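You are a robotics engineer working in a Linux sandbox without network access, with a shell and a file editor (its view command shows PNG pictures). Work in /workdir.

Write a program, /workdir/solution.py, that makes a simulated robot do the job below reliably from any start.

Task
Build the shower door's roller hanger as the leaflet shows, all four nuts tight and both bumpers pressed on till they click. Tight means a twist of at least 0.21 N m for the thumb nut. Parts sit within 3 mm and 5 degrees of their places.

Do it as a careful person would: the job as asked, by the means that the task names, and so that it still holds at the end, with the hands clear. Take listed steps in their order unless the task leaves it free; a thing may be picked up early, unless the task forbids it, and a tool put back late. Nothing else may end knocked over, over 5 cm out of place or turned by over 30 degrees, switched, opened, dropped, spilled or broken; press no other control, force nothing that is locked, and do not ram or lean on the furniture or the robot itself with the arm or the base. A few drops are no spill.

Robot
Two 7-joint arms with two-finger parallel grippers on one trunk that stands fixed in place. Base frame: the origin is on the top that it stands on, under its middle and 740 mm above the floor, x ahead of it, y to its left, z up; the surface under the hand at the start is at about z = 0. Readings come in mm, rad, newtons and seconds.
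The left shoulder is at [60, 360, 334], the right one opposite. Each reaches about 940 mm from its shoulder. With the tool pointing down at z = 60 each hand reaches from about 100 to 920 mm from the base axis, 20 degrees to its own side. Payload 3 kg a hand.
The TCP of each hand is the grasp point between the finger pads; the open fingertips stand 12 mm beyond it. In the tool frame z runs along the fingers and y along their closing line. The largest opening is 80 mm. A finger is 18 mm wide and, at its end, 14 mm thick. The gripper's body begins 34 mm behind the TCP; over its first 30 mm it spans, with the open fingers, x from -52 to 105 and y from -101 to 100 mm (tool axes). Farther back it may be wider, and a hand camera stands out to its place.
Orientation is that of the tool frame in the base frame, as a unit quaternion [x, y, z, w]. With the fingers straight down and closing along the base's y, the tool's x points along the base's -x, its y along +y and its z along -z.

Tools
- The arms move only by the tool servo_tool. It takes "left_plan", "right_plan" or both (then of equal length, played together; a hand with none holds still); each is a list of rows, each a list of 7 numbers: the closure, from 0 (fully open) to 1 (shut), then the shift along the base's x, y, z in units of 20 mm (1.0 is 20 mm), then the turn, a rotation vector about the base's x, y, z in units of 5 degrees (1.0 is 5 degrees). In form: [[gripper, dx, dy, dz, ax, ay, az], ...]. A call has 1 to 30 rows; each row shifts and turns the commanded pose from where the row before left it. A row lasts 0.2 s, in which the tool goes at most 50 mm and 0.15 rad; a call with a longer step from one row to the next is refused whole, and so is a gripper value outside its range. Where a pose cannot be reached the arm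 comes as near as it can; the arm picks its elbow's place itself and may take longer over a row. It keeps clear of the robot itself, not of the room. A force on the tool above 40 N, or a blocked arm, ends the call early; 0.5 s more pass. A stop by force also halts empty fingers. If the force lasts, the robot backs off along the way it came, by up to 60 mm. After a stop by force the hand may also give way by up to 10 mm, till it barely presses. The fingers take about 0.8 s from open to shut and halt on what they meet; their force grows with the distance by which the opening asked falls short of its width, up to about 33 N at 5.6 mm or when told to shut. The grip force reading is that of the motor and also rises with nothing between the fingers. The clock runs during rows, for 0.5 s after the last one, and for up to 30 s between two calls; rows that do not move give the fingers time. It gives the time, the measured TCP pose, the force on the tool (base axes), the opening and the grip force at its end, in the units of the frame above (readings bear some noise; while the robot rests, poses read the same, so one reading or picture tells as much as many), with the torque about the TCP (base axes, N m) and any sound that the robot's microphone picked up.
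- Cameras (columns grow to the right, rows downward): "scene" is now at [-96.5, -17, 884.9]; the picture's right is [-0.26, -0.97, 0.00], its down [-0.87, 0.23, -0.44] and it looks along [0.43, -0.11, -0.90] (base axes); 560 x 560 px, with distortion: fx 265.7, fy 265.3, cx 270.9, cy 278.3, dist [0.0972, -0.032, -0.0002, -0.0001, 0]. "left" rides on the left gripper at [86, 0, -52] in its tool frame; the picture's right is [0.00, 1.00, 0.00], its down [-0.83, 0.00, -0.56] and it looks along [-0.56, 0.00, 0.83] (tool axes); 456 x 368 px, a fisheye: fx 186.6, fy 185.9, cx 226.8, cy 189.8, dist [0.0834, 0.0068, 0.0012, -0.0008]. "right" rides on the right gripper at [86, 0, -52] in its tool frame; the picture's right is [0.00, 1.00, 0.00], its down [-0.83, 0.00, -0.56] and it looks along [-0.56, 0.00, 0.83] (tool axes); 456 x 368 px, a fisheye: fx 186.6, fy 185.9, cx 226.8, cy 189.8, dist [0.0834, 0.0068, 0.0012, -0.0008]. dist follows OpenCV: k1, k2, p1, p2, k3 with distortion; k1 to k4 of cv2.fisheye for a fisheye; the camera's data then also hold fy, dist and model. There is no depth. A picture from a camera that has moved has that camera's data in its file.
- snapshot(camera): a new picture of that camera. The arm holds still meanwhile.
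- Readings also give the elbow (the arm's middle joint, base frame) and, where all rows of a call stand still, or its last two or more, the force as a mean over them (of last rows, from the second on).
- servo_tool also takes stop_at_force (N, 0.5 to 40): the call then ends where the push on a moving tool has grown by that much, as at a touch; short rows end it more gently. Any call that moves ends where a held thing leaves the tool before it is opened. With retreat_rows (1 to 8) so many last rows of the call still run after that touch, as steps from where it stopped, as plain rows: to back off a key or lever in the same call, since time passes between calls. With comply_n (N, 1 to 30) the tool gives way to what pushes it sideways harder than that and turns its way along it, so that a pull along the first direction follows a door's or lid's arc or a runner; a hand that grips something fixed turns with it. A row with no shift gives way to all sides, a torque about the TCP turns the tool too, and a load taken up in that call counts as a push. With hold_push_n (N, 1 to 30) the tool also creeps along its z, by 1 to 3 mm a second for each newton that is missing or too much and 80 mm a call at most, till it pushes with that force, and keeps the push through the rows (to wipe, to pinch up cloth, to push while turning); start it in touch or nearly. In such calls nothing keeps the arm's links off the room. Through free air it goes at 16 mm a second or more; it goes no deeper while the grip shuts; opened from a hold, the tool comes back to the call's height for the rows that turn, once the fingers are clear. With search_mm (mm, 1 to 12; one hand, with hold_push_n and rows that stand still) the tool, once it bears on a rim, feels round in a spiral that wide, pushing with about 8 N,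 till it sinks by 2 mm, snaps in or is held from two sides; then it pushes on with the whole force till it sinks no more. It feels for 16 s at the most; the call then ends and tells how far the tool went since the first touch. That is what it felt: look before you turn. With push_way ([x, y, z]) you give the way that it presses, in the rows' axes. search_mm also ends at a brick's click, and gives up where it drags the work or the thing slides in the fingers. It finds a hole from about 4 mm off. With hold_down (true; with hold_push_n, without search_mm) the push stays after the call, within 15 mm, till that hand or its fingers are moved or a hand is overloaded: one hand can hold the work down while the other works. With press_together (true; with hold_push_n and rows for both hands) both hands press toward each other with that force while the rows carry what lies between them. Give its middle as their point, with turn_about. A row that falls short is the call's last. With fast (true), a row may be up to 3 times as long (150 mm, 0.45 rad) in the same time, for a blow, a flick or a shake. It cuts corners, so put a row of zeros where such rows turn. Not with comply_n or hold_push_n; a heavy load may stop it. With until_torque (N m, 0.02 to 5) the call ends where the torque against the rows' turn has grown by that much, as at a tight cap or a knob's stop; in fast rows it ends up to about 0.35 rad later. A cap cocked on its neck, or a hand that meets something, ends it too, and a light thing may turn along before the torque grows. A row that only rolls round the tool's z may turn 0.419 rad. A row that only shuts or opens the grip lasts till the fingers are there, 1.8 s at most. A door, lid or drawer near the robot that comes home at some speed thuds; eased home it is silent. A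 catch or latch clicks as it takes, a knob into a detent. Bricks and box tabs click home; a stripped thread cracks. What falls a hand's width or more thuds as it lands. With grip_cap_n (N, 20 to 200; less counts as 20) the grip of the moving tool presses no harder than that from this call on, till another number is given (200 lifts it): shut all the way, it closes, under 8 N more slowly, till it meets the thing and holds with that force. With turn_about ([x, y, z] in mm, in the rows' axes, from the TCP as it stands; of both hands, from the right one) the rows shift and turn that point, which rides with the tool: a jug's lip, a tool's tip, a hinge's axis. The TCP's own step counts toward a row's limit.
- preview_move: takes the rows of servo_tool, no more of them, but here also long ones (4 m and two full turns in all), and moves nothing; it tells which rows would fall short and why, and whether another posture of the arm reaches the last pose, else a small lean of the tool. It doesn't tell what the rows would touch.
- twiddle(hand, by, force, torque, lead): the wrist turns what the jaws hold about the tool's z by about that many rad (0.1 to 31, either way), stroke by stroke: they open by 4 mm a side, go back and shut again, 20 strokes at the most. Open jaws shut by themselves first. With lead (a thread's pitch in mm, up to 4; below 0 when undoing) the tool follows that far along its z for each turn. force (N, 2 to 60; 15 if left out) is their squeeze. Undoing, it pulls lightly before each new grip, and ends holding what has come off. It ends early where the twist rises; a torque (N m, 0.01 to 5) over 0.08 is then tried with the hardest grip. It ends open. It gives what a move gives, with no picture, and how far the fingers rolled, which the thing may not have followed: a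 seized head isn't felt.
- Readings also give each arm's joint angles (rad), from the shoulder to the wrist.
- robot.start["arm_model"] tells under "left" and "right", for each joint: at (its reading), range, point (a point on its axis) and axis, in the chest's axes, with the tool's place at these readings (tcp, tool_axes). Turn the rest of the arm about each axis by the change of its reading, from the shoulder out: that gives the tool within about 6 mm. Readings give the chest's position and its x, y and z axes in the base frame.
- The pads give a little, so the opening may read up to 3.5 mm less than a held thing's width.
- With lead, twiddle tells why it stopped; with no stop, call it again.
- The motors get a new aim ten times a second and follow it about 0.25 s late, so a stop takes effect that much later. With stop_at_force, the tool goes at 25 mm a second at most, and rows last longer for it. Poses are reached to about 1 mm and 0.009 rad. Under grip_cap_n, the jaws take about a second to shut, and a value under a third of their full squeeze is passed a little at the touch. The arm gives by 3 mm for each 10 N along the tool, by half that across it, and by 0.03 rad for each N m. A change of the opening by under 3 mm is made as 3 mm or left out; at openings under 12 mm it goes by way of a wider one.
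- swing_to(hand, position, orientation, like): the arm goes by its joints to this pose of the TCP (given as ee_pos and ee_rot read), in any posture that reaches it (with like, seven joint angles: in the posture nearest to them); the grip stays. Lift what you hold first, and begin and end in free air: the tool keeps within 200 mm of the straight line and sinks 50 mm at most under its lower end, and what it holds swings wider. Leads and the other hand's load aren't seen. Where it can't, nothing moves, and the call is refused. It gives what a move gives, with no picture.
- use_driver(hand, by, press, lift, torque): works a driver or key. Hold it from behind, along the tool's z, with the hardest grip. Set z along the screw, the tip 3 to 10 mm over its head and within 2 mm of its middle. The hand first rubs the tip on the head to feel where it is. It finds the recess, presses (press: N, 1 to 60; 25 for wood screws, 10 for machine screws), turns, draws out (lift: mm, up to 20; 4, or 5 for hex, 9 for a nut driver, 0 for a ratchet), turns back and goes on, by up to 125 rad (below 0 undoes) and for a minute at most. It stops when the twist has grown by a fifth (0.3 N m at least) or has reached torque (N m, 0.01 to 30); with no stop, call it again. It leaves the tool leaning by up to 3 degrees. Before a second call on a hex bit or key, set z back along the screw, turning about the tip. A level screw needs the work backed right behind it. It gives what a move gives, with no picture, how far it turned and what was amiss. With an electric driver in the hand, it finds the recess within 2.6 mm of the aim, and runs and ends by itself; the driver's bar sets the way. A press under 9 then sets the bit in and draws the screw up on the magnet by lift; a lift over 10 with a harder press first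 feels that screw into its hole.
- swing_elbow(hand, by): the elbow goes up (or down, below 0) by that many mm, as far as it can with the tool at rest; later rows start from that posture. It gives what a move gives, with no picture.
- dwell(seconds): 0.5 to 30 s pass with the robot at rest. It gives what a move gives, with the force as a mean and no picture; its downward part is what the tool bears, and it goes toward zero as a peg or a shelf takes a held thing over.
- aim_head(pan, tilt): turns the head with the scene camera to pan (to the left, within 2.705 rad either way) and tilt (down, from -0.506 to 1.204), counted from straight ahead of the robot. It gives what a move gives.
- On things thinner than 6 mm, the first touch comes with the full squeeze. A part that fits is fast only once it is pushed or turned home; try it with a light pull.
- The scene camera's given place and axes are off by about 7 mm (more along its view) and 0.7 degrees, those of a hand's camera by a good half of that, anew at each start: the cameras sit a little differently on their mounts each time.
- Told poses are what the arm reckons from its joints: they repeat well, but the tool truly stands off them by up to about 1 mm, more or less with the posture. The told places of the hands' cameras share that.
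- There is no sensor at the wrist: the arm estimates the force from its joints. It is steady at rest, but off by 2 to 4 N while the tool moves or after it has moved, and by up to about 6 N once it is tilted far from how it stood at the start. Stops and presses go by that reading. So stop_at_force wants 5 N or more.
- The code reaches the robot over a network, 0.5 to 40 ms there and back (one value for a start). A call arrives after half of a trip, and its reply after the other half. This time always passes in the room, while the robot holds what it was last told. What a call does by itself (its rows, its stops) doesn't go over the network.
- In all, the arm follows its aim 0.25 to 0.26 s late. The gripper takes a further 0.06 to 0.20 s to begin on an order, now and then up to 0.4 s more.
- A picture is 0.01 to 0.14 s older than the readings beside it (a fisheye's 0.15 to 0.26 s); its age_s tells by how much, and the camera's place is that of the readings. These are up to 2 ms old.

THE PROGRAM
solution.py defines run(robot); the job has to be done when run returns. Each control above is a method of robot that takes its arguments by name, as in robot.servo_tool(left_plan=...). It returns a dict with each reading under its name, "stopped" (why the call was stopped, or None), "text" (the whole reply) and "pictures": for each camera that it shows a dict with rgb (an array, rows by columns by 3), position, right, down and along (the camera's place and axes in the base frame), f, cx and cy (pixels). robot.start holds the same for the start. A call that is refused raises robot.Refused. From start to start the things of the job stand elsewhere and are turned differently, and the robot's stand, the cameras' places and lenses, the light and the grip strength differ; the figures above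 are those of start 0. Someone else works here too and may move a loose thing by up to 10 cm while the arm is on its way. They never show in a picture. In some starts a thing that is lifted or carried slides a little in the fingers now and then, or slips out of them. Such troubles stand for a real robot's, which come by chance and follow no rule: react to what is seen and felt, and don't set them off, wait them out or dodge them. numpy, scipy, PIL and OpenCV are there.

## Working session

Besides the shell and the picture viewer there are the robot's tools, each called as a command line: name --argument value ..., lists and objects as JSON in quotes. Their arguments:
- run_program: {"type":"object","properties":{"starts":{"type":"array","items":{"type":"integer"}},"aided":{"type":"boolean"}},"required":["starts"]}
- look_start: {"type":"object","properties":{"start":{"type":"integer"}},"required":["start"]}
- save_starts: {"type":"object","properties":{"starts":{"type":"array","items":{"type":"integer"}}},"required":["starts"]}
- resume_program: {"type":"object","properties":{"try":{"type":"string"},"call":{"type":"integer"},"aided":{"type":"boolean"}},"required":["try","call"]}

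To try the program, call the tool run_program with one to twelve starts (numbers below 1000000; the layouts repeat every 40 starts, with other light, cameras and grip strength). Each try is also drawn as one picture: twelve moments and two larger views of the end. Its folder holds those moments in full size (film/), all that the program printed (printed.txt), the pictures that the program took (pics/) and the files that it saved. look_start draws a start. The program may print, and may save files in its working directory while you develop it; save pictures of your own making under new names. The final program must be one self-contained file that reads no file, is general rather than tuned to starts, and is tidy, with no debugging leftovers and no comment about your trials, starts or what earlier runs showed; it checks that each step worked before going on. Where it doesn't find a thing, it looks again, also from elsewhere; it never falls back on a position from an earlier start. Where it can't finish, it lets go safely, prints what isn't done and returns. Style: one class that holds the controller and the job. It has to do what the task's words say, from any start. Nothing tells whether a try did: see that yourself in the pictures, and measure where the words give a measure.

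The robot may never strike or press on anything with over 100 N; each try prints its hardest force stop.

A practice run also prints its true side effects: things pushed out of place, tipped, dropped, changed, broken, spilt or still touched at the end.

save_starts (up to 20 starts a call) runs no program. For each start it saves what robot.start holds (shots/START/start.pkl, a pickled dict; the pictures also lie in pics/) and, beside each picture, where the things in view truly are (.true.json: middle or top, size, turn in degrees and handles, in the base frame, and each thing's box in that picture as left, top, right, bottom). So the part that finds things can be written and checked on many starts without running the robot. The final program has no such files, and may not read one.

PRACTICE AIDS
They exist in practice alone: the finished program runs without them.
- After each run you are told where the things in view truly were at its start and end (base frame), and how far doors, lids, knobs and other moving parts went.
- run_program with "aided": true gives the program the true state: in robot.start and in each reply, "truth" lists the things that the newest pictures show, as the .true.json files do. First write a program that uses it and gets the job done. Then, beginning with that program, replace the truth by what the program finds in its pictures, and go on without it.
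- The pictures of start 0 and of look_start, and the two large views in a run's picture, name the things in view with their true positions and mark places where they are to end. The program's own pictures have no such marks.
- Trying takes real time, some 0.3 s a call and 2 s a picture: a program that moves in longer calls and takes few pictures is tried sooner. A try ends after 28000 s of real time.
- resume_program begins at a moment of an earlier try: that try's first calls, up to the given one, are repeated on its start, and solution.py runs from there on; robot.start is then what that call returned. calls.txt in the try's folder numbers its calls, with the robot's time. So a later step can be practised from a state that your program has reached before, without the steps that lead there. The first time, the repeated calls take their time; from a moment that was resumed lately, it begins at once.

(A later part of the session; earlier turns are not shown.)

```bash
cd /workdir && sed -n '/^class Stress/,$p' solution.py > tmp/stress.py; cat src/c0_plan.py
```

```text
    # ------------------------------------------------------------------ choosing poses and ways

    def easy_yaw(self, hand, places):
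        """The yaw at which the wrist is in the middle of its range."""
        return self.bearing(hand, places) - self.sense(hand) * self.arm[hand].range[6].mean()

    def poses_at(self, hand, place, yaws, leans):
        """All these yaws with all these leans, the wrist wound as little as can be."""
        yaws, leans = (grid.ravel() for grid in np.meshgrid(yaws, leans))
        easy = self.easy_yaw(hand, place)
        return np.c_[np.tile(place, (len(yaws), 1)), easy + wrap(yaws - easy), leans]

    def on_plate(self, point):
        return self.plate[:3] + turned(self.plate[3]) @ point

    def seated(self, seat):
        """The part as it is to sit."""
        return make_thing(seat.kind, self.on_plate(seat.middle), turned(self.plate[3] + TAU / 4))

    def plate_prism(self):
        inner = np.array(PLATE.half) - PLATE.corner
        return prism(self.plate, self.plate[3], inner, PLATE.corner, PLATE.top, PLATE.under)

    def obstacles(self, around=None, without=None):
        """All that stands on the table, except this part, what it lies on or goes over and this kind's loose parts."""
        studs = [prism(self.on_plate([x, side * y, 0]), 0, (0, 0), 4, top, PLATE.top)
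                 for x, y, top in (AXLE_STUD, CLAMP_STUD, PIN) for side in (1, -1)]
        parts = [thing for thing in self.things if thing.kind is not without]
        parts += [self.seated(seat) for seat in self.done]
        prisms = np.array([self.plate_prism(), *studs, *map(prism_of, parts), *self.stands])
        if around is None:
            return prisms
        return prisms[~beneath(around, prisms) & (np.linalg.norm(prisms[:, :2] - around.place[:2], axis=1) > 5)]

    def costs(self, hand, moves, opening, prisms, daring=0.0):
        """How awkward each move (a list of poses) is; infinite where it would touch something or is out of reach.
        Daring lets it come that much nearer to the robot, which then has the last word."""
        gaps = self.clearance(hand, moves.reshape(-1, 5), opening, prisms)
        slack, robot, room, things = (gap.reshape(len(moves), -1).min(1)
                                      for gap in (gaps.slack, gaps.robot, gaps.room, gaps.things))
        cost = (np.maximum(0.4 - slack, 0) * 8 + np.maximum(45 - robot, 0) / 12 + np.maximum(10 - robot, 0) / 3
                + np.maximum(40 - room, 0) / 15 + np.maximum(12 - things, 0) / 4 + 0.6 * self.parked(hand)
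                + 0.2 * np.abs(moves[:, 0, 3] - self.easy_yaw(hand, moves[:, 0])))
        return np.where((slack > 0.04) & (robot > -daring) & (room > 8) & (things > 1.5), cost, np.inf)

    def options(self, hand, moves, opening, prisms, extra=0.0, daring=0.0, thing=None):
        """The moves that can be made. Those like one that was tried for this step before cost more."""
        costs = self.costs(hand, moves, opening, prisms, daring) + extra
        for pose, penalty in self.tried[hand]:
            costs += penalty * np.all(np.abs(moves[:, -1] - pose) < [20, 20, 20, 0.4, 0.15], 1)
        return [SimpleNamespace(hand=hand, stops=stops, opening=opening, cost=cost, thing=thing)
                for stops, cost in zip(moves, costs) if np.isfinite(cost)]

    def routes(self, hand, goal, opening, winding):
        """Ways from the present pose to the goal that keep clear of things, the simplest first."""
        start, prisms = self.pose(hand), self.obstacles()

        def gaps(poses):
            gaps = self.clearance(hand, poses, opening, prisms)
            return np.c_[100 * gaps.slack, gaps.robot, gaps.leaflet, gaps.wall, gaps.things]

        limits = np.minimum([5, 0, 20, 20, 8], gaps(np.array([start, goal])).min(0) - 3)

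        def clear_part(start, stops):
            """The poses of a way as far as it is clear, and whether that is all of it."""
            poses = self.path(hand, stops, 30, 0.2, start)
            clear = np.logical_and.accumulate(np.all(gaps(poses) >= limits, 1))
            return poses[clear], clear[-1]

        detours = self.winding_ways(hand, start, goal, clear_part) if winding else ()
        for stops in chain(self.plain_ways(hand, start, goal), detours):
            if clear_part(start, stops)[1]:
                yield stops

    def plain_ways(self, hand, start, goal):
        if np.linalg.norm(goal[:2] - start[:2]) < 30 and np.abs(goal[3:] - start[3:]).max() < 0.3:
            yield [goal]
        for height in (TRAVEL_Z, 170, 280):
            yield [raised(start, height), raised(goal, height), goal]
        for height in (130, 280, 400):
            for radius in (430, 310, 540):
                ring = [np.r_[self.round_shoulder(hand, self.bearing(hand, end), radius), height, end[3], end[4] / 2]
                        for end in (start, goal)]
                yield [raised(start, min(height, 280)), *ring, raised(goal, min(height, 280)), goal]
        drawn_in = [self.drawn_in(hand, end) for end in (start, goal)]
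        for first, last in product((130, 280, 450), repeat=2):
            yield [raised(start, first), *drawn_in, raised(goal, last), goal]

    def drawn_in(self, hand, place):
        """The pose on the bearing of this place in which the arm is folded up enough to pass the head's mast."""
        bearing = self.bearing(hand, place)
        return np.r_[self.round_shoulder(hand, bearing, 230), 450, bearing, 0]

    def winding_ways(self, hand, start, goal, clear_part):
        """Ways found by growing a tree of clear legs at random from each end till the two trees meet."""
        def grow(tree, target):
            branch = min(tree, key=lambda branch: np.linalg.norm((branch[-1] - target) * [1, 1, 1, 120, 200]))
            poses, reached = clear_part(branch[-1], [target])
            tree += [branch + [pose] for pose in poses[-1:]]
            return len(poses), reached

        trees = None
        for turn in range(500):
            trees = trees or [[[end], [end, raised(end, TRAVEL_Z)]] for end in (start, goal)]
            tree, other = trees[turn % 2], trees[1 - turn % 2]
            target = tree[self.random.integers(len(tree))][-1]
            if self.random.random() < 0.2:
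                target = self.drawn_in(hand, target)
            else:
                target = target + self.random.normal(size=5) * [130, 130, 110, 0.6, 0.35]
                target[2], target[4] = np.clip(target[2], TRAVEL_Z, 600), np.clip(target[4], LEANS[0], LEANS[-1])
            if grow(tree, target)[0] and grow(other, tree[-1][-1])[1]:
                way, stops, trees = trees[0][-1] + trees[1][-1][-2::-1], [], None
                while len(way) > 1:
                    way = way[next((i for i in range(len(way) - 1, 1, -1) if clear_part(way[0], [way[i]])[1]), 1):]
                    stops.append(way[0])
                yield stops

    def objection(self, hand, stops):
        """What the robot itself has against following these stops from where it is, or None."""
        for coarse in (1.0, 1.4, 2.0, 3.0):
            poses = self.path(hand, stops, 60 * coarse, 0.4 * coarse)
            if len(poses) <= 30:
                break
        try:
            text = self.robot.preview_move(**{hand + "_plan": self.rows_through(hand, poses)})["text"]
        except self.robot.Refused as refusal:
            return str(refusal)
        return text if "fall short" in text else None

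    def arrived(self, hand, goal):
        error = self.pose(hand) - goal
        return np.linalg.norm(error[:3]) < 6 and np.abs(wrap(error[3:])).max() < 0.06

    def move(self, hand, *stops, **options):
        """A move through free air."""
        if self.glide(hand, *stops, **options)["stopped"]:
            self.knocks += 1
            raise Mishap(f"the {hand} arm was stopped on its way")
        return self.arrived(hand, stops[-1])

    def travel(self, hand, stops, opening, winding):
        """Goes to the first of the stops, if the arm can get there and on through the others."""
        for route in islice(self.routes(hand, stops[0], opening, winding), 6 if winding else 3):
            objection = self.objection(hand, [*route, *stops[1:]])
            if objection is None:
                if not self.held:
                    self.set_opening(hand, opening)
                self.ways_back[hand].append(list(raised([*route[::-1], self.pose(hand)], TRAVEL_Z)))
                return self.move(hand, *route, step=25.0 if self.held else 45.0)
            if "no clear posture" in objection:
                break
        return False

    def approach(self, options):
        """Goes to the start of the best option that an arm can follow, and returns that option."""
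        options = sorted(options, key=lambda option: option.cost)
        for winding, hand in product((False, True), dict.fromkeys(option.hand for option in options)):
            self.park(OTHER[hand])
            for fresh_posture in (False, True):
                if fresh_posture and not self.untwist(hand):
                    break
                for option in [option for option in options if option.hand == hand][:2 if winding else 10]:
                    self.tried[hand].append((option.stops[-1], 1.5))
                    if self.travel(hand, option.stops, option.opening, winding):
                        return option
        return None

    def untwist(self, hand):
        """The elbow drifts aside over many moves: brings it back on top if it has, and tells whether it had."""
        if np.abs(self.joints(hand)[[2, 4]]).max() < 0.35 and self.parked(hand):
            return False
        self.park(hand, limit=0.35)
        return True

    def choose_park_poses(self):
        """For each arm a pose out of the other's way: out to its side, or high up if the wall is there."""
        for hand in HANDS:
            side = np.sign(self.shoulder(hand)[1])
            for bearing, radius, height in PARK_PLACES:
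                pose = np.r_[self.round_shoulder(hand, side * bearing * DEG, radius), height, side * bearing * DEG, 0]
                if self.clearance(hand, pose[None], 80).room[0] > 60:
                    break
            centres, radii = self.arm_spheres(hand, self.posture(hand, pose[None])[0])
            self.park_poses[hand] = pose
            self.parked_spheres[hand] = np.vstack([np.c_[centres[0], radii], np.r_[pose[:3] + 90 * UP, 115]])

    def parked(self, hand):
        return np.linalg.norm(self.pose(hand)[:3] - self.park_poses[hand][:3]) < 30

    def park(self, hand, limit=1.0):
        """Takes the arm out of the other's way, and there gives it a fresh posture if it is twisted past the limit."""
        if not self.parked(hand):
            self.go_home(hand)
        if np.abs(self.joints(hand)[[2, 4]]).max() > limit:
            self.swing_home(hand)
        self.ways_back[hand].clear()

    def go_home(self, hand):
        """Takes the arm to its park pose. If it finds no way there it lifts its elbow, then tries by its joints
        from higher up, and then goes back along the way it came to try again from there."""
        home = [self.park_poses[hand]]
        for way_back in [[], *self.ways_back[hand][::-1]]:
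            if way_back:
                self.move(hand, *way_back, step=25.0)
            if self.travel(hand, home, self.opening(hand), winding=True):
                return
            self.call("swing_elbow", hand=hand, by=200)
            if self.travel(hand, home, self.opening(hand), winding=True):
                return
            self.move(hand, shifted(self.pose(hand), UP * max(0, 320 - self.pose(hand)[2])))
            if self.swing_home(hand):
                return
        raise Mishap(f"the {hand} arm finds no way back")

    def swing_home(self, hand):
        """Takes the arm to its park pose by its joints, elbow on top; tells whether the robot agreed to."""
        home = self.park_poses[hand]
        try:
            self.call("swing_to", hand=hand, position=home[:3].tolist(),
                      orientation=Rotation.from_matrix(tool_axes(home)).as_quat().tolist(),
                      like=self.posture(hand, home[None])[0][0].tolist())
        except self.robot.Refused:
            return False
        return True
```

```bash
cd /workdir && cat src/d0_look.py
```

```text
    # ------------------------------------------------------------------ looking

    def view_of(self, camera, picture):
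        blockers = [np.zeros((0, 4))]
        if camera in HANDS:
            spheres = hand_spheres(self.opening(camera))[:-6]
            blockers.append(np.c_[self.pose(camera)[:3] + spheres[:, :3] @ self.axes(camera).T, spheres[:, 3] + 2])
        view = remounted(make_view(picture, np.vstack(blockers)), self.camera_error[camera])
        view.camera, view.table = camera, self.table_colour.get(camera)
        return view

    def look(self, camera):
        self.call("dwell", seconds=0.5)
        return self.view_of(camera, self.robot.snapshot(camera=camera)["pictures"][camera])

    def look_from(self, hand, place):
        """A view straight down from this place of the hand's camera, or None if the hand cannot get there."""
        poses = self.poses_at(hand, place, np.arange(24) * 15 * DEG, [20 * DEG])
        poses = shifted(poses, -tool_axes(poses) @ CAMERA_AT)
        opening = self.opening(hand) if self.held else 80
        extra = 0.3 * np.abs(poses[:, 3] - self.pose(hand)[3])
        options = self.options(hand, poses[:, None], opening, self.obstacles(), extra)
        return self.look(hand) if self.approach(sorted(options, key=lambda option: option.cost)[:4]) else None

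    def spot_plate(self, view, centre, reach):
        """Finds the dark plate roughly, anywhere round this centre. The parts that are on it hide some of it."""
        points, colours = top_view(view, centre, reach, 4, PLATE.top)
        dark = np.clip((view.table[0] - colours[..., 0]) / 0.35 - 1.3, -1, 1) * in_sight(view, points)
        boxes = [(0, 0, 56, 120, 0.5), (70, 0, 12, 120, -0.125), (-70, 0, 12, 120, -0.125),
                 (0, 134, 56, 12, -0.125), (0, -134, 56, 12, -0.125)]
        score, (x, y, yaw) = best_pattern(points, dark, boxes, self.plate[3] + np.arange(-90, 90, 3) * DEG)
        found = score > 0.7 - 0.025 * len(self.done)
        if found:
            self.plate = np.array([x, y, 0, yaw])
        return found

    def spot_leaflet(self, view, trust=1.0):
        """Finds the lower edge of the pale leaflet beyond the plate, and keeps the best of all sightings."""
        points, colours = top_view(view, self.on_plate([220, 0, 0]), 400, 4, LEAFLET.foot)
        pale = np.clip((view.table[1] - colours[..., 1]) / 0.06 - 1, -1, 1) * in_sight(view, points)
        pale[(points - self.plate[:3]) @ heading(self.plate[3]) < 60] = 0
        boxes = [(12, 0, 12, 210, 0.3), (40, 0, 40, 210, 0.2), (-12, 0, 12, 210, -0.3),
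                 (25, 230, 25, 15, -0.1), (25, -230, 25, 15, -0.1)]
        score, leaflet = best_pattern(points, pale, boxes, self.plate[3] + np.arange(-15, 16, 1.5) * DEG)
        if trust * score > self.leaflet_score and (score > 0.6 or self.leaflet is None):
            self.leaflet, self.leaflet_score = leaflet, trust * score

    def get_bearings(self):
        """Finds the plate and the leaflet with the head's camera."""
        picture = self.robot.start["pictures"]["scene"]
        for pan in (0.0, 0.5, -0.5, 0.0, None):
            view = self.view_of("scene", picture)
            view.table = np.median(top_view(view, (280, 0), 200, 4, 0)[1], (0, 1))
            if self.spot_plate(view, (300, 0), 600):
                self.to_wall = heading(self.plate[3])[:2]
                return self.spot_leaflet(view, trust=0.7)
            if pan is None:
                raise Mishap("the hanger plate is not to be seen")
            for hand in HANDS:
                self.move(hand, shifted(self.pose(hand), [0, np.sign(self.shoulder(hand)[1]) * 60, 30]))
            self.call("aim_head", pan=pan, tilt=1.1)
            picture = self.robot.snapshot(camera="scene")["pictures"]["scene"]

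    def calibration_options(self, hand, along, turn):
        """Poses that show the plate, best over this spot of its length and with the wrist turned so far."""
        side, options = np.sign(self.shoulder(hand)[1]), []
        for shift in product((0, 70), (0, -70 * side, -140 * side), (0, 70)):
            place = self.on_plate(np.add([0, side * along, 110], shift))
            poses = self.poses_at(hand, place, np.arange(24) * 15 * DEG, np.array([0, -25, 25]) * DEG)
            sight = unit(np.einsum("ni,nij->nj", self.plate[:3] - poses[:, :3], tool_axes(poses)) - CAMERA_AT)
            extra = (6 * np.abs(poses[:, 3] - self.easy_yaw(hand, place) - side * turn) + np.linalg.norm(shift) / 20
                     + 8 * np.abs(poses[:, 4]) + 40 * np.maximum(np.arccos(sight @ CAMERA_LOOKS) - 35 * DEG, 0))
            options += self.options(hand, poses[:, None], 80, self.obstacles(), extra)
        return options

    def calibrate(self, hand):
        """Works out how the hand's camera really sits, from the plate's outline with the wrist turned three ways."""
        views = [self.look(hand) for along, turn in ((70, 1.8), (0, 0.5), (-70, -0.8))
                 if self.approach(self.calibration_options(hand, along, turn))]
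        plate = None
        if len(views) > 1:
            border = self.plate[:3] + rim((96, 160), 40, 6)[0] @ turned(self.plate[3]).T
            self.table_colour[hand] = views[0].table = np.median(
                np.vstack([sample(view.colour, project(view, border))[in_sight(view, border)] for view in views]), 0)
            self.spot_plate(views[0], self.plate, 300)
            reaches = (20, 12, 6, 3, 2)
            plate, self.camera_error[hand] = fit_plate(views, self.plate, np.zeros(7), reaches, calibrate=True)
        if plate is None:
            raise Mishap(f"the {hand} hand's camera does not make out the plate")
        self.plate = plate

    def measure_plate(self, view):
        """Measures the plate anew, since it is loose; tells whether it was near where it was thought to be."""
        hiding = [spheres_of(self.seated(seat)) for seat in self.done]
        if self.held:
            hiding.append(spheres_of(self.carried()))
        view = SimpleNamespace(**{**vars(view), "blockers": np.vstack([view.blockers, *hiding])})
        for reaches in ((4, 2), (18, 10, 5, 3, 2)):
            plate, _ = fit_plate([view], self.plate, self.camera_error[view.camera], reaches)
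            if plate is not None:
                self.plate = plate
                return True
        return False

    def find_plate_again(self, hand):
        last_known = self.plate
        for offset in ([0, 0, 300], [-80, 80, 330], [-80, -80, 330]):
            view = self.look_from(hand, self.on_plate(offset))
            if view and self.spot_plate(view, last_known, 280) and self.measure_plate(view):
                return
            self.plate = last_known
        raise Mishap("the hanger plate is not to be seen")

    def ways_to_lie(self, kind):
        """How such a part may lie: its axes, the yaws to try and the height of its support (None: table or plate)."""
        half_turn = np.arange(0, 360 if kind.one_way else 180, 15) * DEG
        if kind.length:
            ways = [(np.eye(3), np.arange(-3, 4) * DEG)]
        else:
            ways = [(np.eye(3), [0.0])] + [(UPSIDE_DOWN, [0.0])] * kind.one_way
            ways += [(kind.on_side, half_turn)] * (kind.height > 5)
        usual = [(*ways[-1 if kind is BUMPER else 0], kind.store)]
        return usual + [(*way, None) for way in ways] * (kind.name in self.astray)

    def parts_in(self, view, kind, centre, reach):
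        """The loose parts of this kind that the view shows round this centre."""
        found = []
        taken = [prism_of(self.seated(seat)) for seat in self.done]
        for axes, yaws, floor in self.ways_to_lie(kind):
            height = half_height(kind, axes)
            for x, y, yaw in blobs(view, kind, centre, reach, (floor or 0) + 1.5 * height):
                on_plate = prism_distance(np.array([x, y, 0]), self.plate_prism())[0] < 0
                place = np.array([x, y, height + (PLATE.top * on_plate if floor is None else floor)])
                border = rim((90, 36), 20, 6)[0] @ turned(yaw).T if kind.length else circle(kind.radius + 14)[0]
                border = border + place * [1, 1, 0]
                clear = bare(colours_at(view, border)) | (prism_distance(border, self.plate_prism())[:, 0] < 3)
                if (np.linalg.norm(place[:2] - centre[:2]) > reach or not in_sight(view, place[None])[0]
                        or on_plate and floor is not None or clear.mean() < (0.0 if floor else 0.55)
                        or self.room_distance(place) < 0 or self.body_distance(place) < 5):
                    continue
                thing = home_in(view, kind, place, turned(yaw) @ axes, LEVEL, 8 if len(yaws) == 1 else 6, UP, yaws)
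                if self.credible(view, thing) and prism_distance(thing.place * [1, 1, 0], taken).min(initial=99) > 6:
                    found.append(thing)
        return found

    def least_score(self, thing):
        """How well a picture's edges must follow the part's. Brass mirrors the table; so does a nut on its edge,
        but beside other things so faint a match may be theirs."""
        kind = thing.kind
        if kind is NUT and not standing(thing):
            if prism_distance(thing.place * [1, 1, 0], self.obstacles(without=kind)[1:]).min() > 18:
                return 0.29
        return 0.3 if kind is BUSH else 0.44 if kind is WASHER else 0.37

    def credible(self, view, thing):
        """Whether the colour and the hole bear out what the edges suggest; settles which end of a bumper is open."""
        kind = thing.kind
        depth, facing = hole_depth(view, thing)
        thing.distance = np.linalg.norm(thing.place - view.place)
        if kind.blind and abs(facing) > 0.3:
            thing.sure_of_ends = abs(facing) * 150 / thing.distance
            if (depth > 0.4) == (facing > 0):
                thing.axes = thing.axes @ UPSIDE_DOWN
        holed = depth > 0.3 or abs(facing) < 0.5 or kind not in (NUT, ROLLER, BAR) or not standing(thing)
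        whole = in_sight(view, thing.place + kind.points @ thing.axes.T).mean() > 0.8
        return (thing.score > self.least_score(thing) and holed and whole
                and tinted(colours_at(view, skin(thing)), kind).mean() > (0.3 if kind is BUSH else 0.7))

    def update_map(self, view):
        """Brings the list of loose parts up to date with all that this view shows."""
        centre, reach = (view.place + self.pose(view.camera)[:3]) / 2, min(1.2 * view.place[2] + 60, 330)
        fresh = []
        for kind in KINDS:
            if self.wanted(kind):
                fresh += self.parts_in(view, kind, centre, reach)
        for thing, laid in product(fresh, self.laid_nuts):
            if np.linalg.norm(thing.place - laid.place) < 40:
                thing.axes, thing.sure_of_ends = self.surer_ends(thing, laid)
        kept = []
        for thing in sorted(fresh, key=self.merit, reverse=True):
            rivals = [old for old in self.things if self.merit(old) > self.merit(thing)
                      and (old.kind is not thing.kind or standing(old) != standing(thing))]
            if not any(self.overlap(thing, other) for other in kept + rivals):
                kept.append(thing)
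        for old in self.things:
            new = next((thing for thing in kept if self.overlap(thing, old)), None)
            if new is None:
                patch = skin(old)
                shown = in_sight(view, patch).all() and np.linalg.norm((old.place - centre)[:2]) < reach
                colours = colours_at(view, patch)
                if not (shown and bare(colours).mean() > 0.6 > tinted(colours, old.kind).mean()):
                    kept.append(old)
            elif old.askew or new.distance > 1.3 * old.distance and np.linalg.norm((new.place - old.place)[:2]) < 6:
                old.axes, old.sure_of_ends = self.surer_ends(old, new)
                kept = [thing for thing in kept if thing is not new] + [old]
            else:
                new.axes, new.sure_of_ends = self.surer_ends(new, old)
        self.things = kept
        spots = np.round(top_view(view, np.round(view.place / 40) * 40, 200, 40, 0)[0].reshape(-1, 3))
        patches = spots[:, None] + np.vstack([circle(15)[0], circle(40)[0]])
        seen_bare = bare(colours_at(view, patches)) & in_sight(view, patches)
        self.bare_spots |= set(map(tuple, spots[seen_bare.mean(1) > 0.9]))

    def surplus(self, thing):
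        """Whether all parts of its kind are known to be elsewhere."""
        return sum(not self.overlap(other, thing) for other in self.loose(thing.kind)) >= self.wanted(thing.kind)

    def merit(self, thing):
        """Of two readings of the same patch, the one with more merit is believed."""
        return thing.score + 0.01 * thing.kind.radius - 0.12 * self.surplus(thing)

    def seen_again(self, old, view):
        """The nearest part of this one's kind after a close look at it. Bare metal may mirror any colour, so the
        right edges in the right place are enough, unless something else fits about as well."""
        self.things = [thing for thing in self.things if thing is not old]
        self.update_map(view)
        by_edges = home_in(view, old.kind, old.place, old.axes, LEVEL, 5, UP, np.arange(-2, 3) * 4 * DEG)
        rivals = [thing for thing in self.things
                  if self.overlap(thing, old) and self.merit(thing) > self.merit(by_edges) - 0.08]
        if by_edges.score > 1.08 * self.least_score(by_edges) and not rivals:
            self.enter(by_edges)
        return min(self.loose(old.kind), key=lambda thing: np.linalg.norm(thing.place - old.place), default=None)

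    @staticmethod
    def overlap(one, other):
        return min(prism_distance(a.place * [1, 1, 0], prism_of(b))[0] for a, b in ((one, other), (other, one))) < 4

    @staticmethod
    def surer_ends(thing, other):
        """The part's axes, turned end for end if another sighting of it knows better which end is which."""
        agreement = thing.axes[:, 2] @ other.axes[:, 2]
        if (other.kind is not thing.kind or thing.kind is BUSH or other.sure_of_ends < thing.sure_of_ends
                or abs(agreement) < 0.7):
            return thing.axes, thing.sure_of_ends
        return thing.axes if agreement > 0 else thing.axes @ UPSIDE_DOWN, other.sure_of_ends

    def loose(self, kind):
        return [thing for thing in self.things if thing.kind is kind]

    def enter(self, thing):
        """Puts the part on the list in place of whatever was thought to lie there."""
        self.things = [other for other in self.things if not self.overlap(other, thing)] + [thing]

    def wanted(self, kind):
        """How many parts of this kind are neither on the plate nor in a hand."""
        return kind.count - sum(seat.kind is kind for seat in self.done) - bool(self.held and self.held.kind is kind)

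    def missing(self, kind):
        return len(self.loose(kind)) < self.wanted(kind)

    def all_found(self):
        return not any(map(self.missing, KINDS))

    def survey(self, hand, centre, enough, height=260, own_side=False, looks=60):
        """Looks down from one place after another, outward from the centre, till enough has been found."""
        x, y = np.mgrid[-160:700:40, -720:721:40]
        unseen = np.c_[x.ravel(), y.ravel(), np.zeros(x.size)]
        unseen = unseen[(self.room_distance(unseen) > 0) & (self.body_distance(unseen) > 0)]
        if own_side:
            unseen = unseen[unseen[:, 1] * np.sign(self.shoulder(hand)[1]) > -60]
        places = unseen[(unseen[:, 0] % 80 == 0) & (unseen[:, 1] % 80 == 0)] + UP * height
        places = places[(self.room_distance(places) > 60) & (self.body_distance(places) > 70)]
        while not enough() and len(places) and looks:
            worth = np.exp(-(np.linalg.norm(unseen[:, :2] - centre[:2], axis=1) / 350) ** 2) + 0.02
            gains = (np.linalg.norm(places[:, None, :2] - unseen[:, :2], axis=-1) < 0.75 * height) @ worth
            if gains.max() < (2.0 if own_side else 0.2):
                break
            place, places = places[gains.argmax()], np.delete(places, gains.argmax(), 0)
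            view = self.look_from(hand, place)
            if view:
                looks -= 1
                self.spot_leaflet(view)
                self.update_map(view)
                near = np.linalg.norm(unseen[:, :2] - view.place[:2], axis=1) < 0.9 * height
                unseen = unseen[~(near & in_sight(view, unseen[:, None] + circle(25)[0]).all(1))]

    def inspect(self, kind, centre, least=0.29):
        """Looks for a lost part from three sides of this place, since it may have come to lie askew."""
        prisms, views = self.obstacles(), []
        for bearing in self.random.uniform(0, TAU) + np.array([0, 120, 240, 60, 180, 300]) * DEG:
            place = np.r_[centre[:2], 190] + 80 * heading(bearing)
            view = len(views) < 3 and self.look_from(min(HANDS, key=self.parked), place)
            if view:
                views.append(view)
                self.update_map(view)
        if len(views) < 2:
            return
        places, axes = guesses(views, kind, centre, prisms, self.random)
        free = np.minimum(self.room_distance(places), self.body_distance(places)) > 15
        views = [left_over(view, kind, prisms) for view in views]
        found = fit_freely(views, kind, places[free], axes[free], prisms, self.random)
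        seen_so = any(np.linalg.norm(thing.place - found.place) < 3.5
                      and abs(thing.axes[:, 2] @ found.axes[:, 2]) > 0.98 for thing in self.loose(kind))
        if found.score > (least if self.missing(kind) else 0.35) and not seen_so:
            self.enter(found)

    def map_stands(self):
        """The block with the pegs under the washers, and the rest under the strips."""
        strips = self.loose(GASKET) + self.loose(BAR)
        for parts, half, top in ((self.loose(WASHER), (55, 20), 8), (strips, (60, 30), 12)):
            if len(parts) == 2:
                x, y, _ = parts[0].place - parts[1].place
                self.stands.append(prism((parts[0].place + parts[1].place) / 2, np.arctan2(y, x), half, 0, top))
        self.stands += [prism(thing.place, 0, (0, 0), 8.5, WASHER.store, 8) for thing in self.loose(WASHER)]
```

```bash
cd /workdir && cat src/e0_handle.py
```

```text
    # ------------------------------------------------------------------ taking and moving parts

    def carried(self):
        """The held part in the base frame."""
        held = self.held
        axes = self.axes(held.hand)
        return make_thing(held.kind, self.pose(held.hand)[:3] + axes @ held.place, axes @ held.axes)

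    def grip_poses(self, hand, thing, yaws, leans):
        """Poses that take the part between the pads; a lying bush is taken past its flange."""
        kind = thing.kind
        poses = self.poses_at(hand, thing.place, yaws, leans)
        bottom = thing.place[2] - half_height(kind, thing.axes)
        if thing.askew:
            prisms = self.obstacles()
            floor = prisms[beneath(thing, prisms), -1].max(initial=max(bottom - 1.5, 0))
            poses[:, 2] = np.maximum(poses[:, 2], floor + lowest_tcp(poses[:, 4]))
            return poses
        if kind.one_way and not standing(thing):
            poses[across(thing, poses), :3] += (8 if kind is BUSH else -2) * thing.axes[:, 2]
        height = np.where(poses[:, 4] == 0, kind.grip, 0.6 * kind.height) if standing(thing) else kind.radius
        lowest = lowest_tcp(poses[:, 4]) + (3 if kind is BUSH and upright(thing) else -1.7 * (bottom > 10))
        poses[:, 2] = bottom + np.maximum(height, lowest)
        return poses

    def grips(self, hands, thing, leans, straits=False):
        """Ways to grip the part. In straits: any yaw, a narrower opening, by the fingertips or off a strip's middle."""
        kind = thing.kind
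        step = 180 if kind.length else 7.5 if straits else 15 if standing(thing) or thing.askew else 180
        opening = widest(thing) + 8 if straits else min(widest(thing), 2 * kind.radius) + 16
        offsets = (0,) if not straits else (0, 15, -15, 30, -30) if kind.length else (0, 4, 8)
        rises = (0, 2.5, 5) if straits and thing.askew else (0,)
        options = []
        for hand in hands:
            square = self.grip_poses(hand, thing, yaw_of(thing) + np.arange(0, 360, step) * DEG, leans)
            for off, rise in product(offsets, rises):
                poses = shifted(square, off * (thing.axes[:, 0] if kind.length else hand_side(square)) + rise * UP)
                extra = 0.2 * np.abs(poses[:, 3] - self.pose(hand)[3]) + 0.5 * abs(off) + 3 * rise
                extra += self.lean_cost(thing, poses)
                options += self.options(hand, np.stack([backed(poses, LOOK_BACK), poses], 1), opening,
                                        self.obstacles(around=thing), extra, 8.0 * straits, thing)
        return options

    @staticmethod
    def lean_cost(thing, poses):
        """Parts are best taken from above, unless a lean leaves the wrist room to tip one over that is not upright."""
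        from_above, square = 2 * np.abs(poses[:, 4]), across(thing, poses)
        if upright(thing) or thing.askew:
            return from_above + 3 * ~square
        down, up = poses[:, 4] - LEANS[0], LEANS[-1] - poses[:, 4]
        if sided(thing.kind) and not standing(thing):
            toward_top = -tool_axes(poses)[..., 1] @ np.cross(thing.axes[:, 2], UP)
            short = np.arccos(thing.axes[2, 2]) - np.where(toward_top > 0, down, up)
        else:
            short = TAU / 4 - np.maximum(down, up)
        enough = short < steady_within(thing.kind, standing(thing)) - DEG
        return np.where(square & enough, 6 * short, 20 + from_above + 3 * ~square)

    def drags(self, thing):
        """Ways to draw the part toward a leaning hand, with the shut fingertips on its top."""
        top, options = np.r_[thing.place[:2], prism_of(thing)[-1]], []
        for hand in HANDS:
            poses = self.poses_at(hand, top, np.arange(48) * 7.5 * DEG, STEEP_LEANS)
            poses = shifted(by_fingertips(poses), 0.3 * thing.kind.width * standing(thing) * hand_side(poses))
            moves = np.stack([backed(poses, LOOK_BACK), poses, shifted(poses, 45 * hand_side(poses))], 1)
            options += self.options(hand, moves, 0, self.obstacles(around=thing), daring=8.0, thing=thing)
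        return options

    def seat_options(self, hand, seat, lean, without=None):
        """Ways to bring a part over its seat and down, best with the plate's near end in view and room to turn."""
        kind, goal = seat.kind, self.seated(seat)
        poses = self.grip_poses(hand, goal, yaw_of(goal) + np.arange(0, 360, 180 if kind.length else 15) * DEG, [lean])
        moves = np.stack([shifted(poses, UP * (TRAVEL_Z - poses[:, 2:3])), poses], 1)
        hides_end = np.maximum(np.sin(poses[:, 3] - self.plate[3]) * np.sign(seat.middle[1]) - 0.3, 0)
        options = self.options(hand, moves, kind.width + 10, self.obstacles(goal, without),
                               5 * hides_end + 0.2 * np.abs(poses[:, 3] - self.pose(hand)[3]))
        yaws = np.array([option.stops[1, 3] for option in options])
        for option in options if kind is NUT else ():
            option.cost -= 0.7 * np.sum(np.abs(yaws - option.stops[1, 3]) < 0.85)
        return options

    def choose_hands(self, seat):
        """Settles which hands are to serve the seat and with what lean. A nut needs an upright hand, free to turn."""
        for lean in [0.0] if seat.kind is NUT else sorted(LEANS[1:-2], key=abs):
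            room = {hand: len(self.seat_options(hand, seat, lean, without=seat.kind)) for hand in HANDS}
            needed = min(max(room.values()), 12 if seat.kind is NUT else 1 if seat.kind.length else 2)
            if needed:
                self.seat_hands, self.seat_lean = [hand for hand in HANDS if room[hand] >= needed], lean
                return
        raise Mishap(f"no hand reaches the seat of the {seat.name}")

    def plans_to_take(self, things):
        """Lists of options, from the handiest on. A part that has fallen on the plate comes first."""
        on_plate = [thing for thing in things if prism_distance(thing.place * [1, 1, 0], self.plate_prism())[0] < 0]
        for group in (on_plate, things):
            yield [grip for thing in filter(upright, group)
                   for grip in self.grips(self.seat_hands, thing, [self.seat_lean])]
            yield [grip for thing in group for grip in self.grips(HANDS, thing, LEANS)]
            yield [grip for thing in group for grip in self.grips(HANDS, thing, np.union1d(LEANS, STEEP_LEANS), True)]
        yield [drag for thing in things for drag in self.drags(thing)]

    def find(self, kind):
        """The loose parts of this kind. Looks round for one that was lost, and searches the table if none is known;
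        the longer that takes, the fainter a sighting will do."""
        centre = self.last_seen.get(kind.name, self.plate[:3])
        if kind.name in self.last_seen and self.missing(kind):
            self.inspect(kind, centre)
        for height, least in ((230, 0.29), (290, 0.24), (190, 0.17)):
            for place in (self.plate[:3], centre):
                if kind.name in self.astray and not self.loose(kind):
                    self.inspect(kind, place, least)
            for hand in sorted(HANDS, key=self.parked):
                self.survey(hand, centre, lambda: self.loose(kind), height)
            if self.loose(kind):
                return self.loose(kind)
            self.astray.add(kind.name)
        raise Mishap(f"no {kind.name} is to be seen")

    def pick(self, kind):
        """Grips a part of this kind, after a close look at it, and lifts it."""
        for _ in range(8):
            option = next(filter(None, map(self.approach, self.plans_to_take(self.find(kind)))), None)
            if option is None:
                self.things = [thing for thing in self.things if thing.kind is not kind]
                raise Mishap(f"no {kind.name} can be reached")
            hand, old = option.hand, option.thing
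            thing = old if old.askew else self.seen_again(old, self.look(hand))
            if thing is None or np.linalg.norm(thing.place - old.place) > 8:
                self.things = [other for other in self.things if not self.overlap(other, old)]
                self.lose(kind, old.place)
                continue
            thing.axes, thing.sure_of_ends = self.surer_ends(thing, old)
            turn = 0.0 if standing(thing) and not kind.length else wrap(yaw_of(thing) - yaw_of(old), TAU / 2)
            if abs(turn) > 0.25 or thing.axes[:, 2] @ old.axes[:, 2] < 0.7:
                continue
            if option.opening:
                self.seize(hand, thing, option.stops[1] + np.r_[thing.place - old.place, turn, 0])
                return self.lift(hand)
            self.drag(hand, thing, *shifted(option.stops[1:], thing.place - old.place))
        raise Mishap(f"the {kind.name} is not where it was seen")

    def lose(self, kind, place):
        """From now on a part of this kind may lie any way up; it is to be looked for round this place first."""
        self.astray.add(kind.name)
        self.last_seen[kind.name] = place

    def settle(self, hand, goal):
        """Brings the tool to the goal as closely as the arm can."""
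        for _ in range(3):
            error = self.pose(hand) - goal
            if np.linalg.norm(error[:2]) < 0.3 and abs(error[2]) < 0.6 and np.abs(error[3:]).max() < 0.006:
                break
            self.move(hand, goal, still=1)

    def drag(self, hand, thing, start, end):
        self.move(hand, shifted(start, 8 * UP), step=20)
        depth = half_height(thing.kind, thing.axes) if thing.askew else 3
        self.glide(hand, shifted(start, -depth * UP), step=2, stop_at_force=6)
        pressing = shifted(self.pose(hand), -1.5 * UP)
        self.glide(hand, pressing, shifted(pressing, end[:3] - start[:3]), step=5)
        self.move(hand, shifted(self.pose(hand), 8 * UP), backed(end, LOOK_BACK), step=15)
        self.things = [other for other in self.things if other is not thing]
        self.lose(thing.kind, thing.place)
        self.update_map(self.look(hand))

    def seize(self, hand, thing, pose):
        kind = thing.kind
        square = across(thing, pose)
        least = max((kind.width if square and not thing.askew else min(kind.width, kind.height)) - 5, 1)
        self.move(hand, backed(pose, 28), step=20)
        self.settle(hand, backed(pose, 28))
        for _ in range(2):
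            if not self.glide(hand, pose, step=4, stop_at_force=8)["stopped"]:
                break
        self.things = [other for other in self.things if other is not thing]
        if np.linalg.norm(self.pose(hand)[:3] - pose[:3]) > 3:
            self.tried[hand].append((pose, 5.0))
            self.lose(kind, thing.place)
            raise Mishap(f"the fingers do not get down round the {kind.name}")
        self.grip(hand, 0)
        if not least < self.opening(hand) < max(widest(thing), kind.width) + 2:
            self.lose(kind, thing.place)
            raise Mishap(f"the fingers did not close on the {kind.name}")
        if kind is NUT:
            self.laid_nuts = [laid for laid in self.laid_nuts if np.linalg.norm(thing.place - laid.place) > 40]
        place = (thing.place - self.pose(hand)[:3]) @ self.axes(hand) * [1, 0, 1]
        axes = self.axes(hand).T @ thing.axes
        self.held = SimpleNamespace(kind=kind, hand=hand, place=place, least=least, doubtful=thing.askew,
                                    axes=tipped(np.arctan2(axes[0, 2], axes[2, 2])) if square else axes)

    def lift(self, hand):
        clear = shifted(self.pose(hand), 14 * UP)
        self.move(hand, clear, raised(clear, TRAVEL_Z), step=20)

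    def check_hold(self, view):
        """Measures how far the part has slid down between the fingers, and makes sure that it has not tipped."""
        part, axes = self.carried(), self.axes(self.held.hand)
        slides = np.arange(0, 10.1, 0.5)
        scores = edge_match(view, part.kind, part.place - slides[:, None] * UP, part.axes)
        slide = slides[scores.argmax()]
        if slide > 1 and scores.max() > max(scores[0] + 0.06, 0.27):
            self.held.place = self.held.place - slide * UP @ axes
            part = self.carried()
        straight, best = (home_in(view, part.kind, part.place, part.axes, axes.T[::2], 4, axes[:, 1], angles)
                          for angles in ([0.0], np.arange(-45, 46, 5) * DEG))
        if best.score > max(straight.score + 0.18, 0.4):
            self.held.axes, self.held.doubtful = axes.T @ best.axes, True
            raise Mishap(f"the {part.kind.name} has tipped between the fingers")

    def held_tilt(self, leans):
        """The angle between the held part's bore and the vertical, for each of these leans."""
        upward = tool_axes(np.c_[np.zeros((len(leans), 4)), leans])[:, 2] @ self.held.axes[:, 2]
        return np.arccos(np.clip(upward if sided(self.held.kind) else np.abs(upward), -1, 1))

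    def room_round(self, thing):
        """The gap between the part's outline and all else; none where the table was not seen to be bare."""
        line = spheres_of(thing)[:, :3] * [1, 1, 0]
        known = set(map(tuple, np.round(line / 40) * 40)) <= self.bare_spots
        gap = min(prism_distance(line, self.obstacles()).min(), self.room_distance(line).min() - 30)
        return known * gap - thing.kind.radius

    def free_spots(self, hand):
        """Bare places on the table before the robot with room round them, the handiest first."""
        spots = np.array([spot for spot in self.bare_spots if spot[0] > self.shoulder(hand)[0]])
        room = np.minimum.reduce([prism_distance(spots, self.obstacles()).min(1), self.room_distance(spots) - 50,
                                  self.body_distance(spots) - 70])

        def strain(arm):
            return np.maximum(np.abs(np.linalg.norm((spots - self.shoulder(arm))[:, :2], axis=1) - 470) - 120, 0)

        costs = (np.maximum(80 - room, 0) + strain(hand) / 2 + np.min([strain(arm) for arm in self.seat_hands], 0)
                 + np.linalg.norm(spots - self.pose(hand)[:3], axis=1) / 20
                 + np.linalg.norm(spots - self.plate[:3], axis=1) / 15)
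        return spots[room > 30][np.argsort(costs[room > 30])]

    def resting_options(self, spot):
        """Ways to set the held part down here: upright if the wrist can tip it so far, else on its side or top."""
        held, options = self.held, []
        leans = np.linspace(LEANS[0], LEANS[-1], 42)
        for quarters in range(1 if held.kind.length else 3 if sided(held.kind) else 2):
            misses = np.abs(self.held_tilt(leans) - quarters * TAU / 4)
            best = np.argmin(misses + 0.05 * np.abs(leans))
            steady = misses[best] < steady_within(held.kind, quarters == 1)
            if steady or held.doubtful:
                poses = self.poses_at(held.hand, spot, np.arange(12) * 30 * DEG, [leans[best]])
                axes = tool_axes(poses)
                poses = shifted(poses, UP * half_height(held.kind, axes @ held.axes)[:, None] - axes @ held.place)
                poses[:, 2] = np.maximum(poses[:, 2], lowest_tcp(poses[:, 4]))
                extra = 30 * quarters + 90 * (not steady) + 0.2 * np.abs(poses[:, 3] - self.pose(held.hand)[3])
                options += self.options(held.hand, np.stack([shifted(poses, 45 * UP), poses], 1),
                                        self.opening(held.hand) + 16, self.obstacles(), extra)
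        for option in options:
            axes = tool_axes(option.stops[1]) @ held.axes
            option.thing = make_thing(held.kind, spot + UP * half_height(held.kind, axes), axes)
        return [option for option in options if self.room_round(option.thing) > 16]

    def handy_resting_options(self):
        """Ways to set the held part down, weighed by how well it can be taken from there for its seat or to tip it."""
        options = []
        usable = filter(None, map(self.resting_options, self.free_spots(self.held.hand)))
        for rank, options_there in enumerate(islice(usable, 14)):
            for option in options_there:
                option.cost += 0.2 * rank
                options.append(option)
        weighed, good = [], 0
        for option in sorted(options, key=lambda option: option.cost):
            hands, leans = (self.seat_hands, [self.seat_lean]) if upright(option.thing) else (HANDS, STEEP_LEANS[:-1])
            again = np.mean(sorted([grip.cost for grip in self.grips(hands, option.thing, leans)] + [25, 25])[:2])
            option.cost += again
            weighed.append(option)
            good += again < 10
            if good == 6 or len(weighed) == 80:
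                break
        return weighed

    def set_down(self):
        """Puts the held part on a free spot where it is easy to take again."""
        hand, kind = self.held.hand, self.held.kind
        for _ in range(4):
            option = self.approach(self.handy_resting_options())
            if option is None:
                break
            view = self.look(hand)
            view.blockers = np.vstack([view.blockers, spheres_of(self.carried())])
            self.update_map(view)
            if self.room_round(option.thing) < 12:
                continue
            self.move(hand, shifted(option.stops[1], 16 * UP), step=20)
            self.glide(hand, option.stops[1], step=3, stop_at_force=6)
            on_edge = self.opening(hand) < kind.width - 10 and kind.height < kind.width / 4
            self.release(16)
            if on_edge:
                self.topple(hand, kind)
            self.move(hand, backed(self.pose(hand), LOOK_BACK), step=15)
            self.lose(kind, option.thing.place)
            if kind is NUT:
                option.thing.sure_of_ends = 1.0
                self.laid_nuts.append(option.thing)
            self.update_map(self.look(hand))
            return
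        raise Mishap(f"there is no free spot for the {kind.name}")

    def topple(self, hand, kind):
        """Pushes over the flat part that stands on its edge between the open fingers."""
        high = self.pose(hand)
        high[2] = 0.65 * kind.width + lowest_tcp(high[4])
        self.glide(hand, high, shifted(high, (8 + kind.width / 2) * tool_axes(high)[:, 1]), step=5, stop_at_force=10)

    def release(self, wider):
        hand, self.held = self.held.hand, None
        self.grip(hand, self.opening(hand) + wider)

    def take(self, kind):
        """Gets a part into a hand as its seat needs it; first sets it down elsewhere, or tips it over, if need be."""
        for _ in range(6):
            if not self.held:
                self.pick(kind)
            straight = self.held_tilt([self.seat_lean])[0] < 3 * DEG and not self.held.doubtful
            if straight and self.held.hand in self.seat_hands:
                return
            self.set_down()
        raise Mishap(f"the {kind.name} cannot be taken upright")
```

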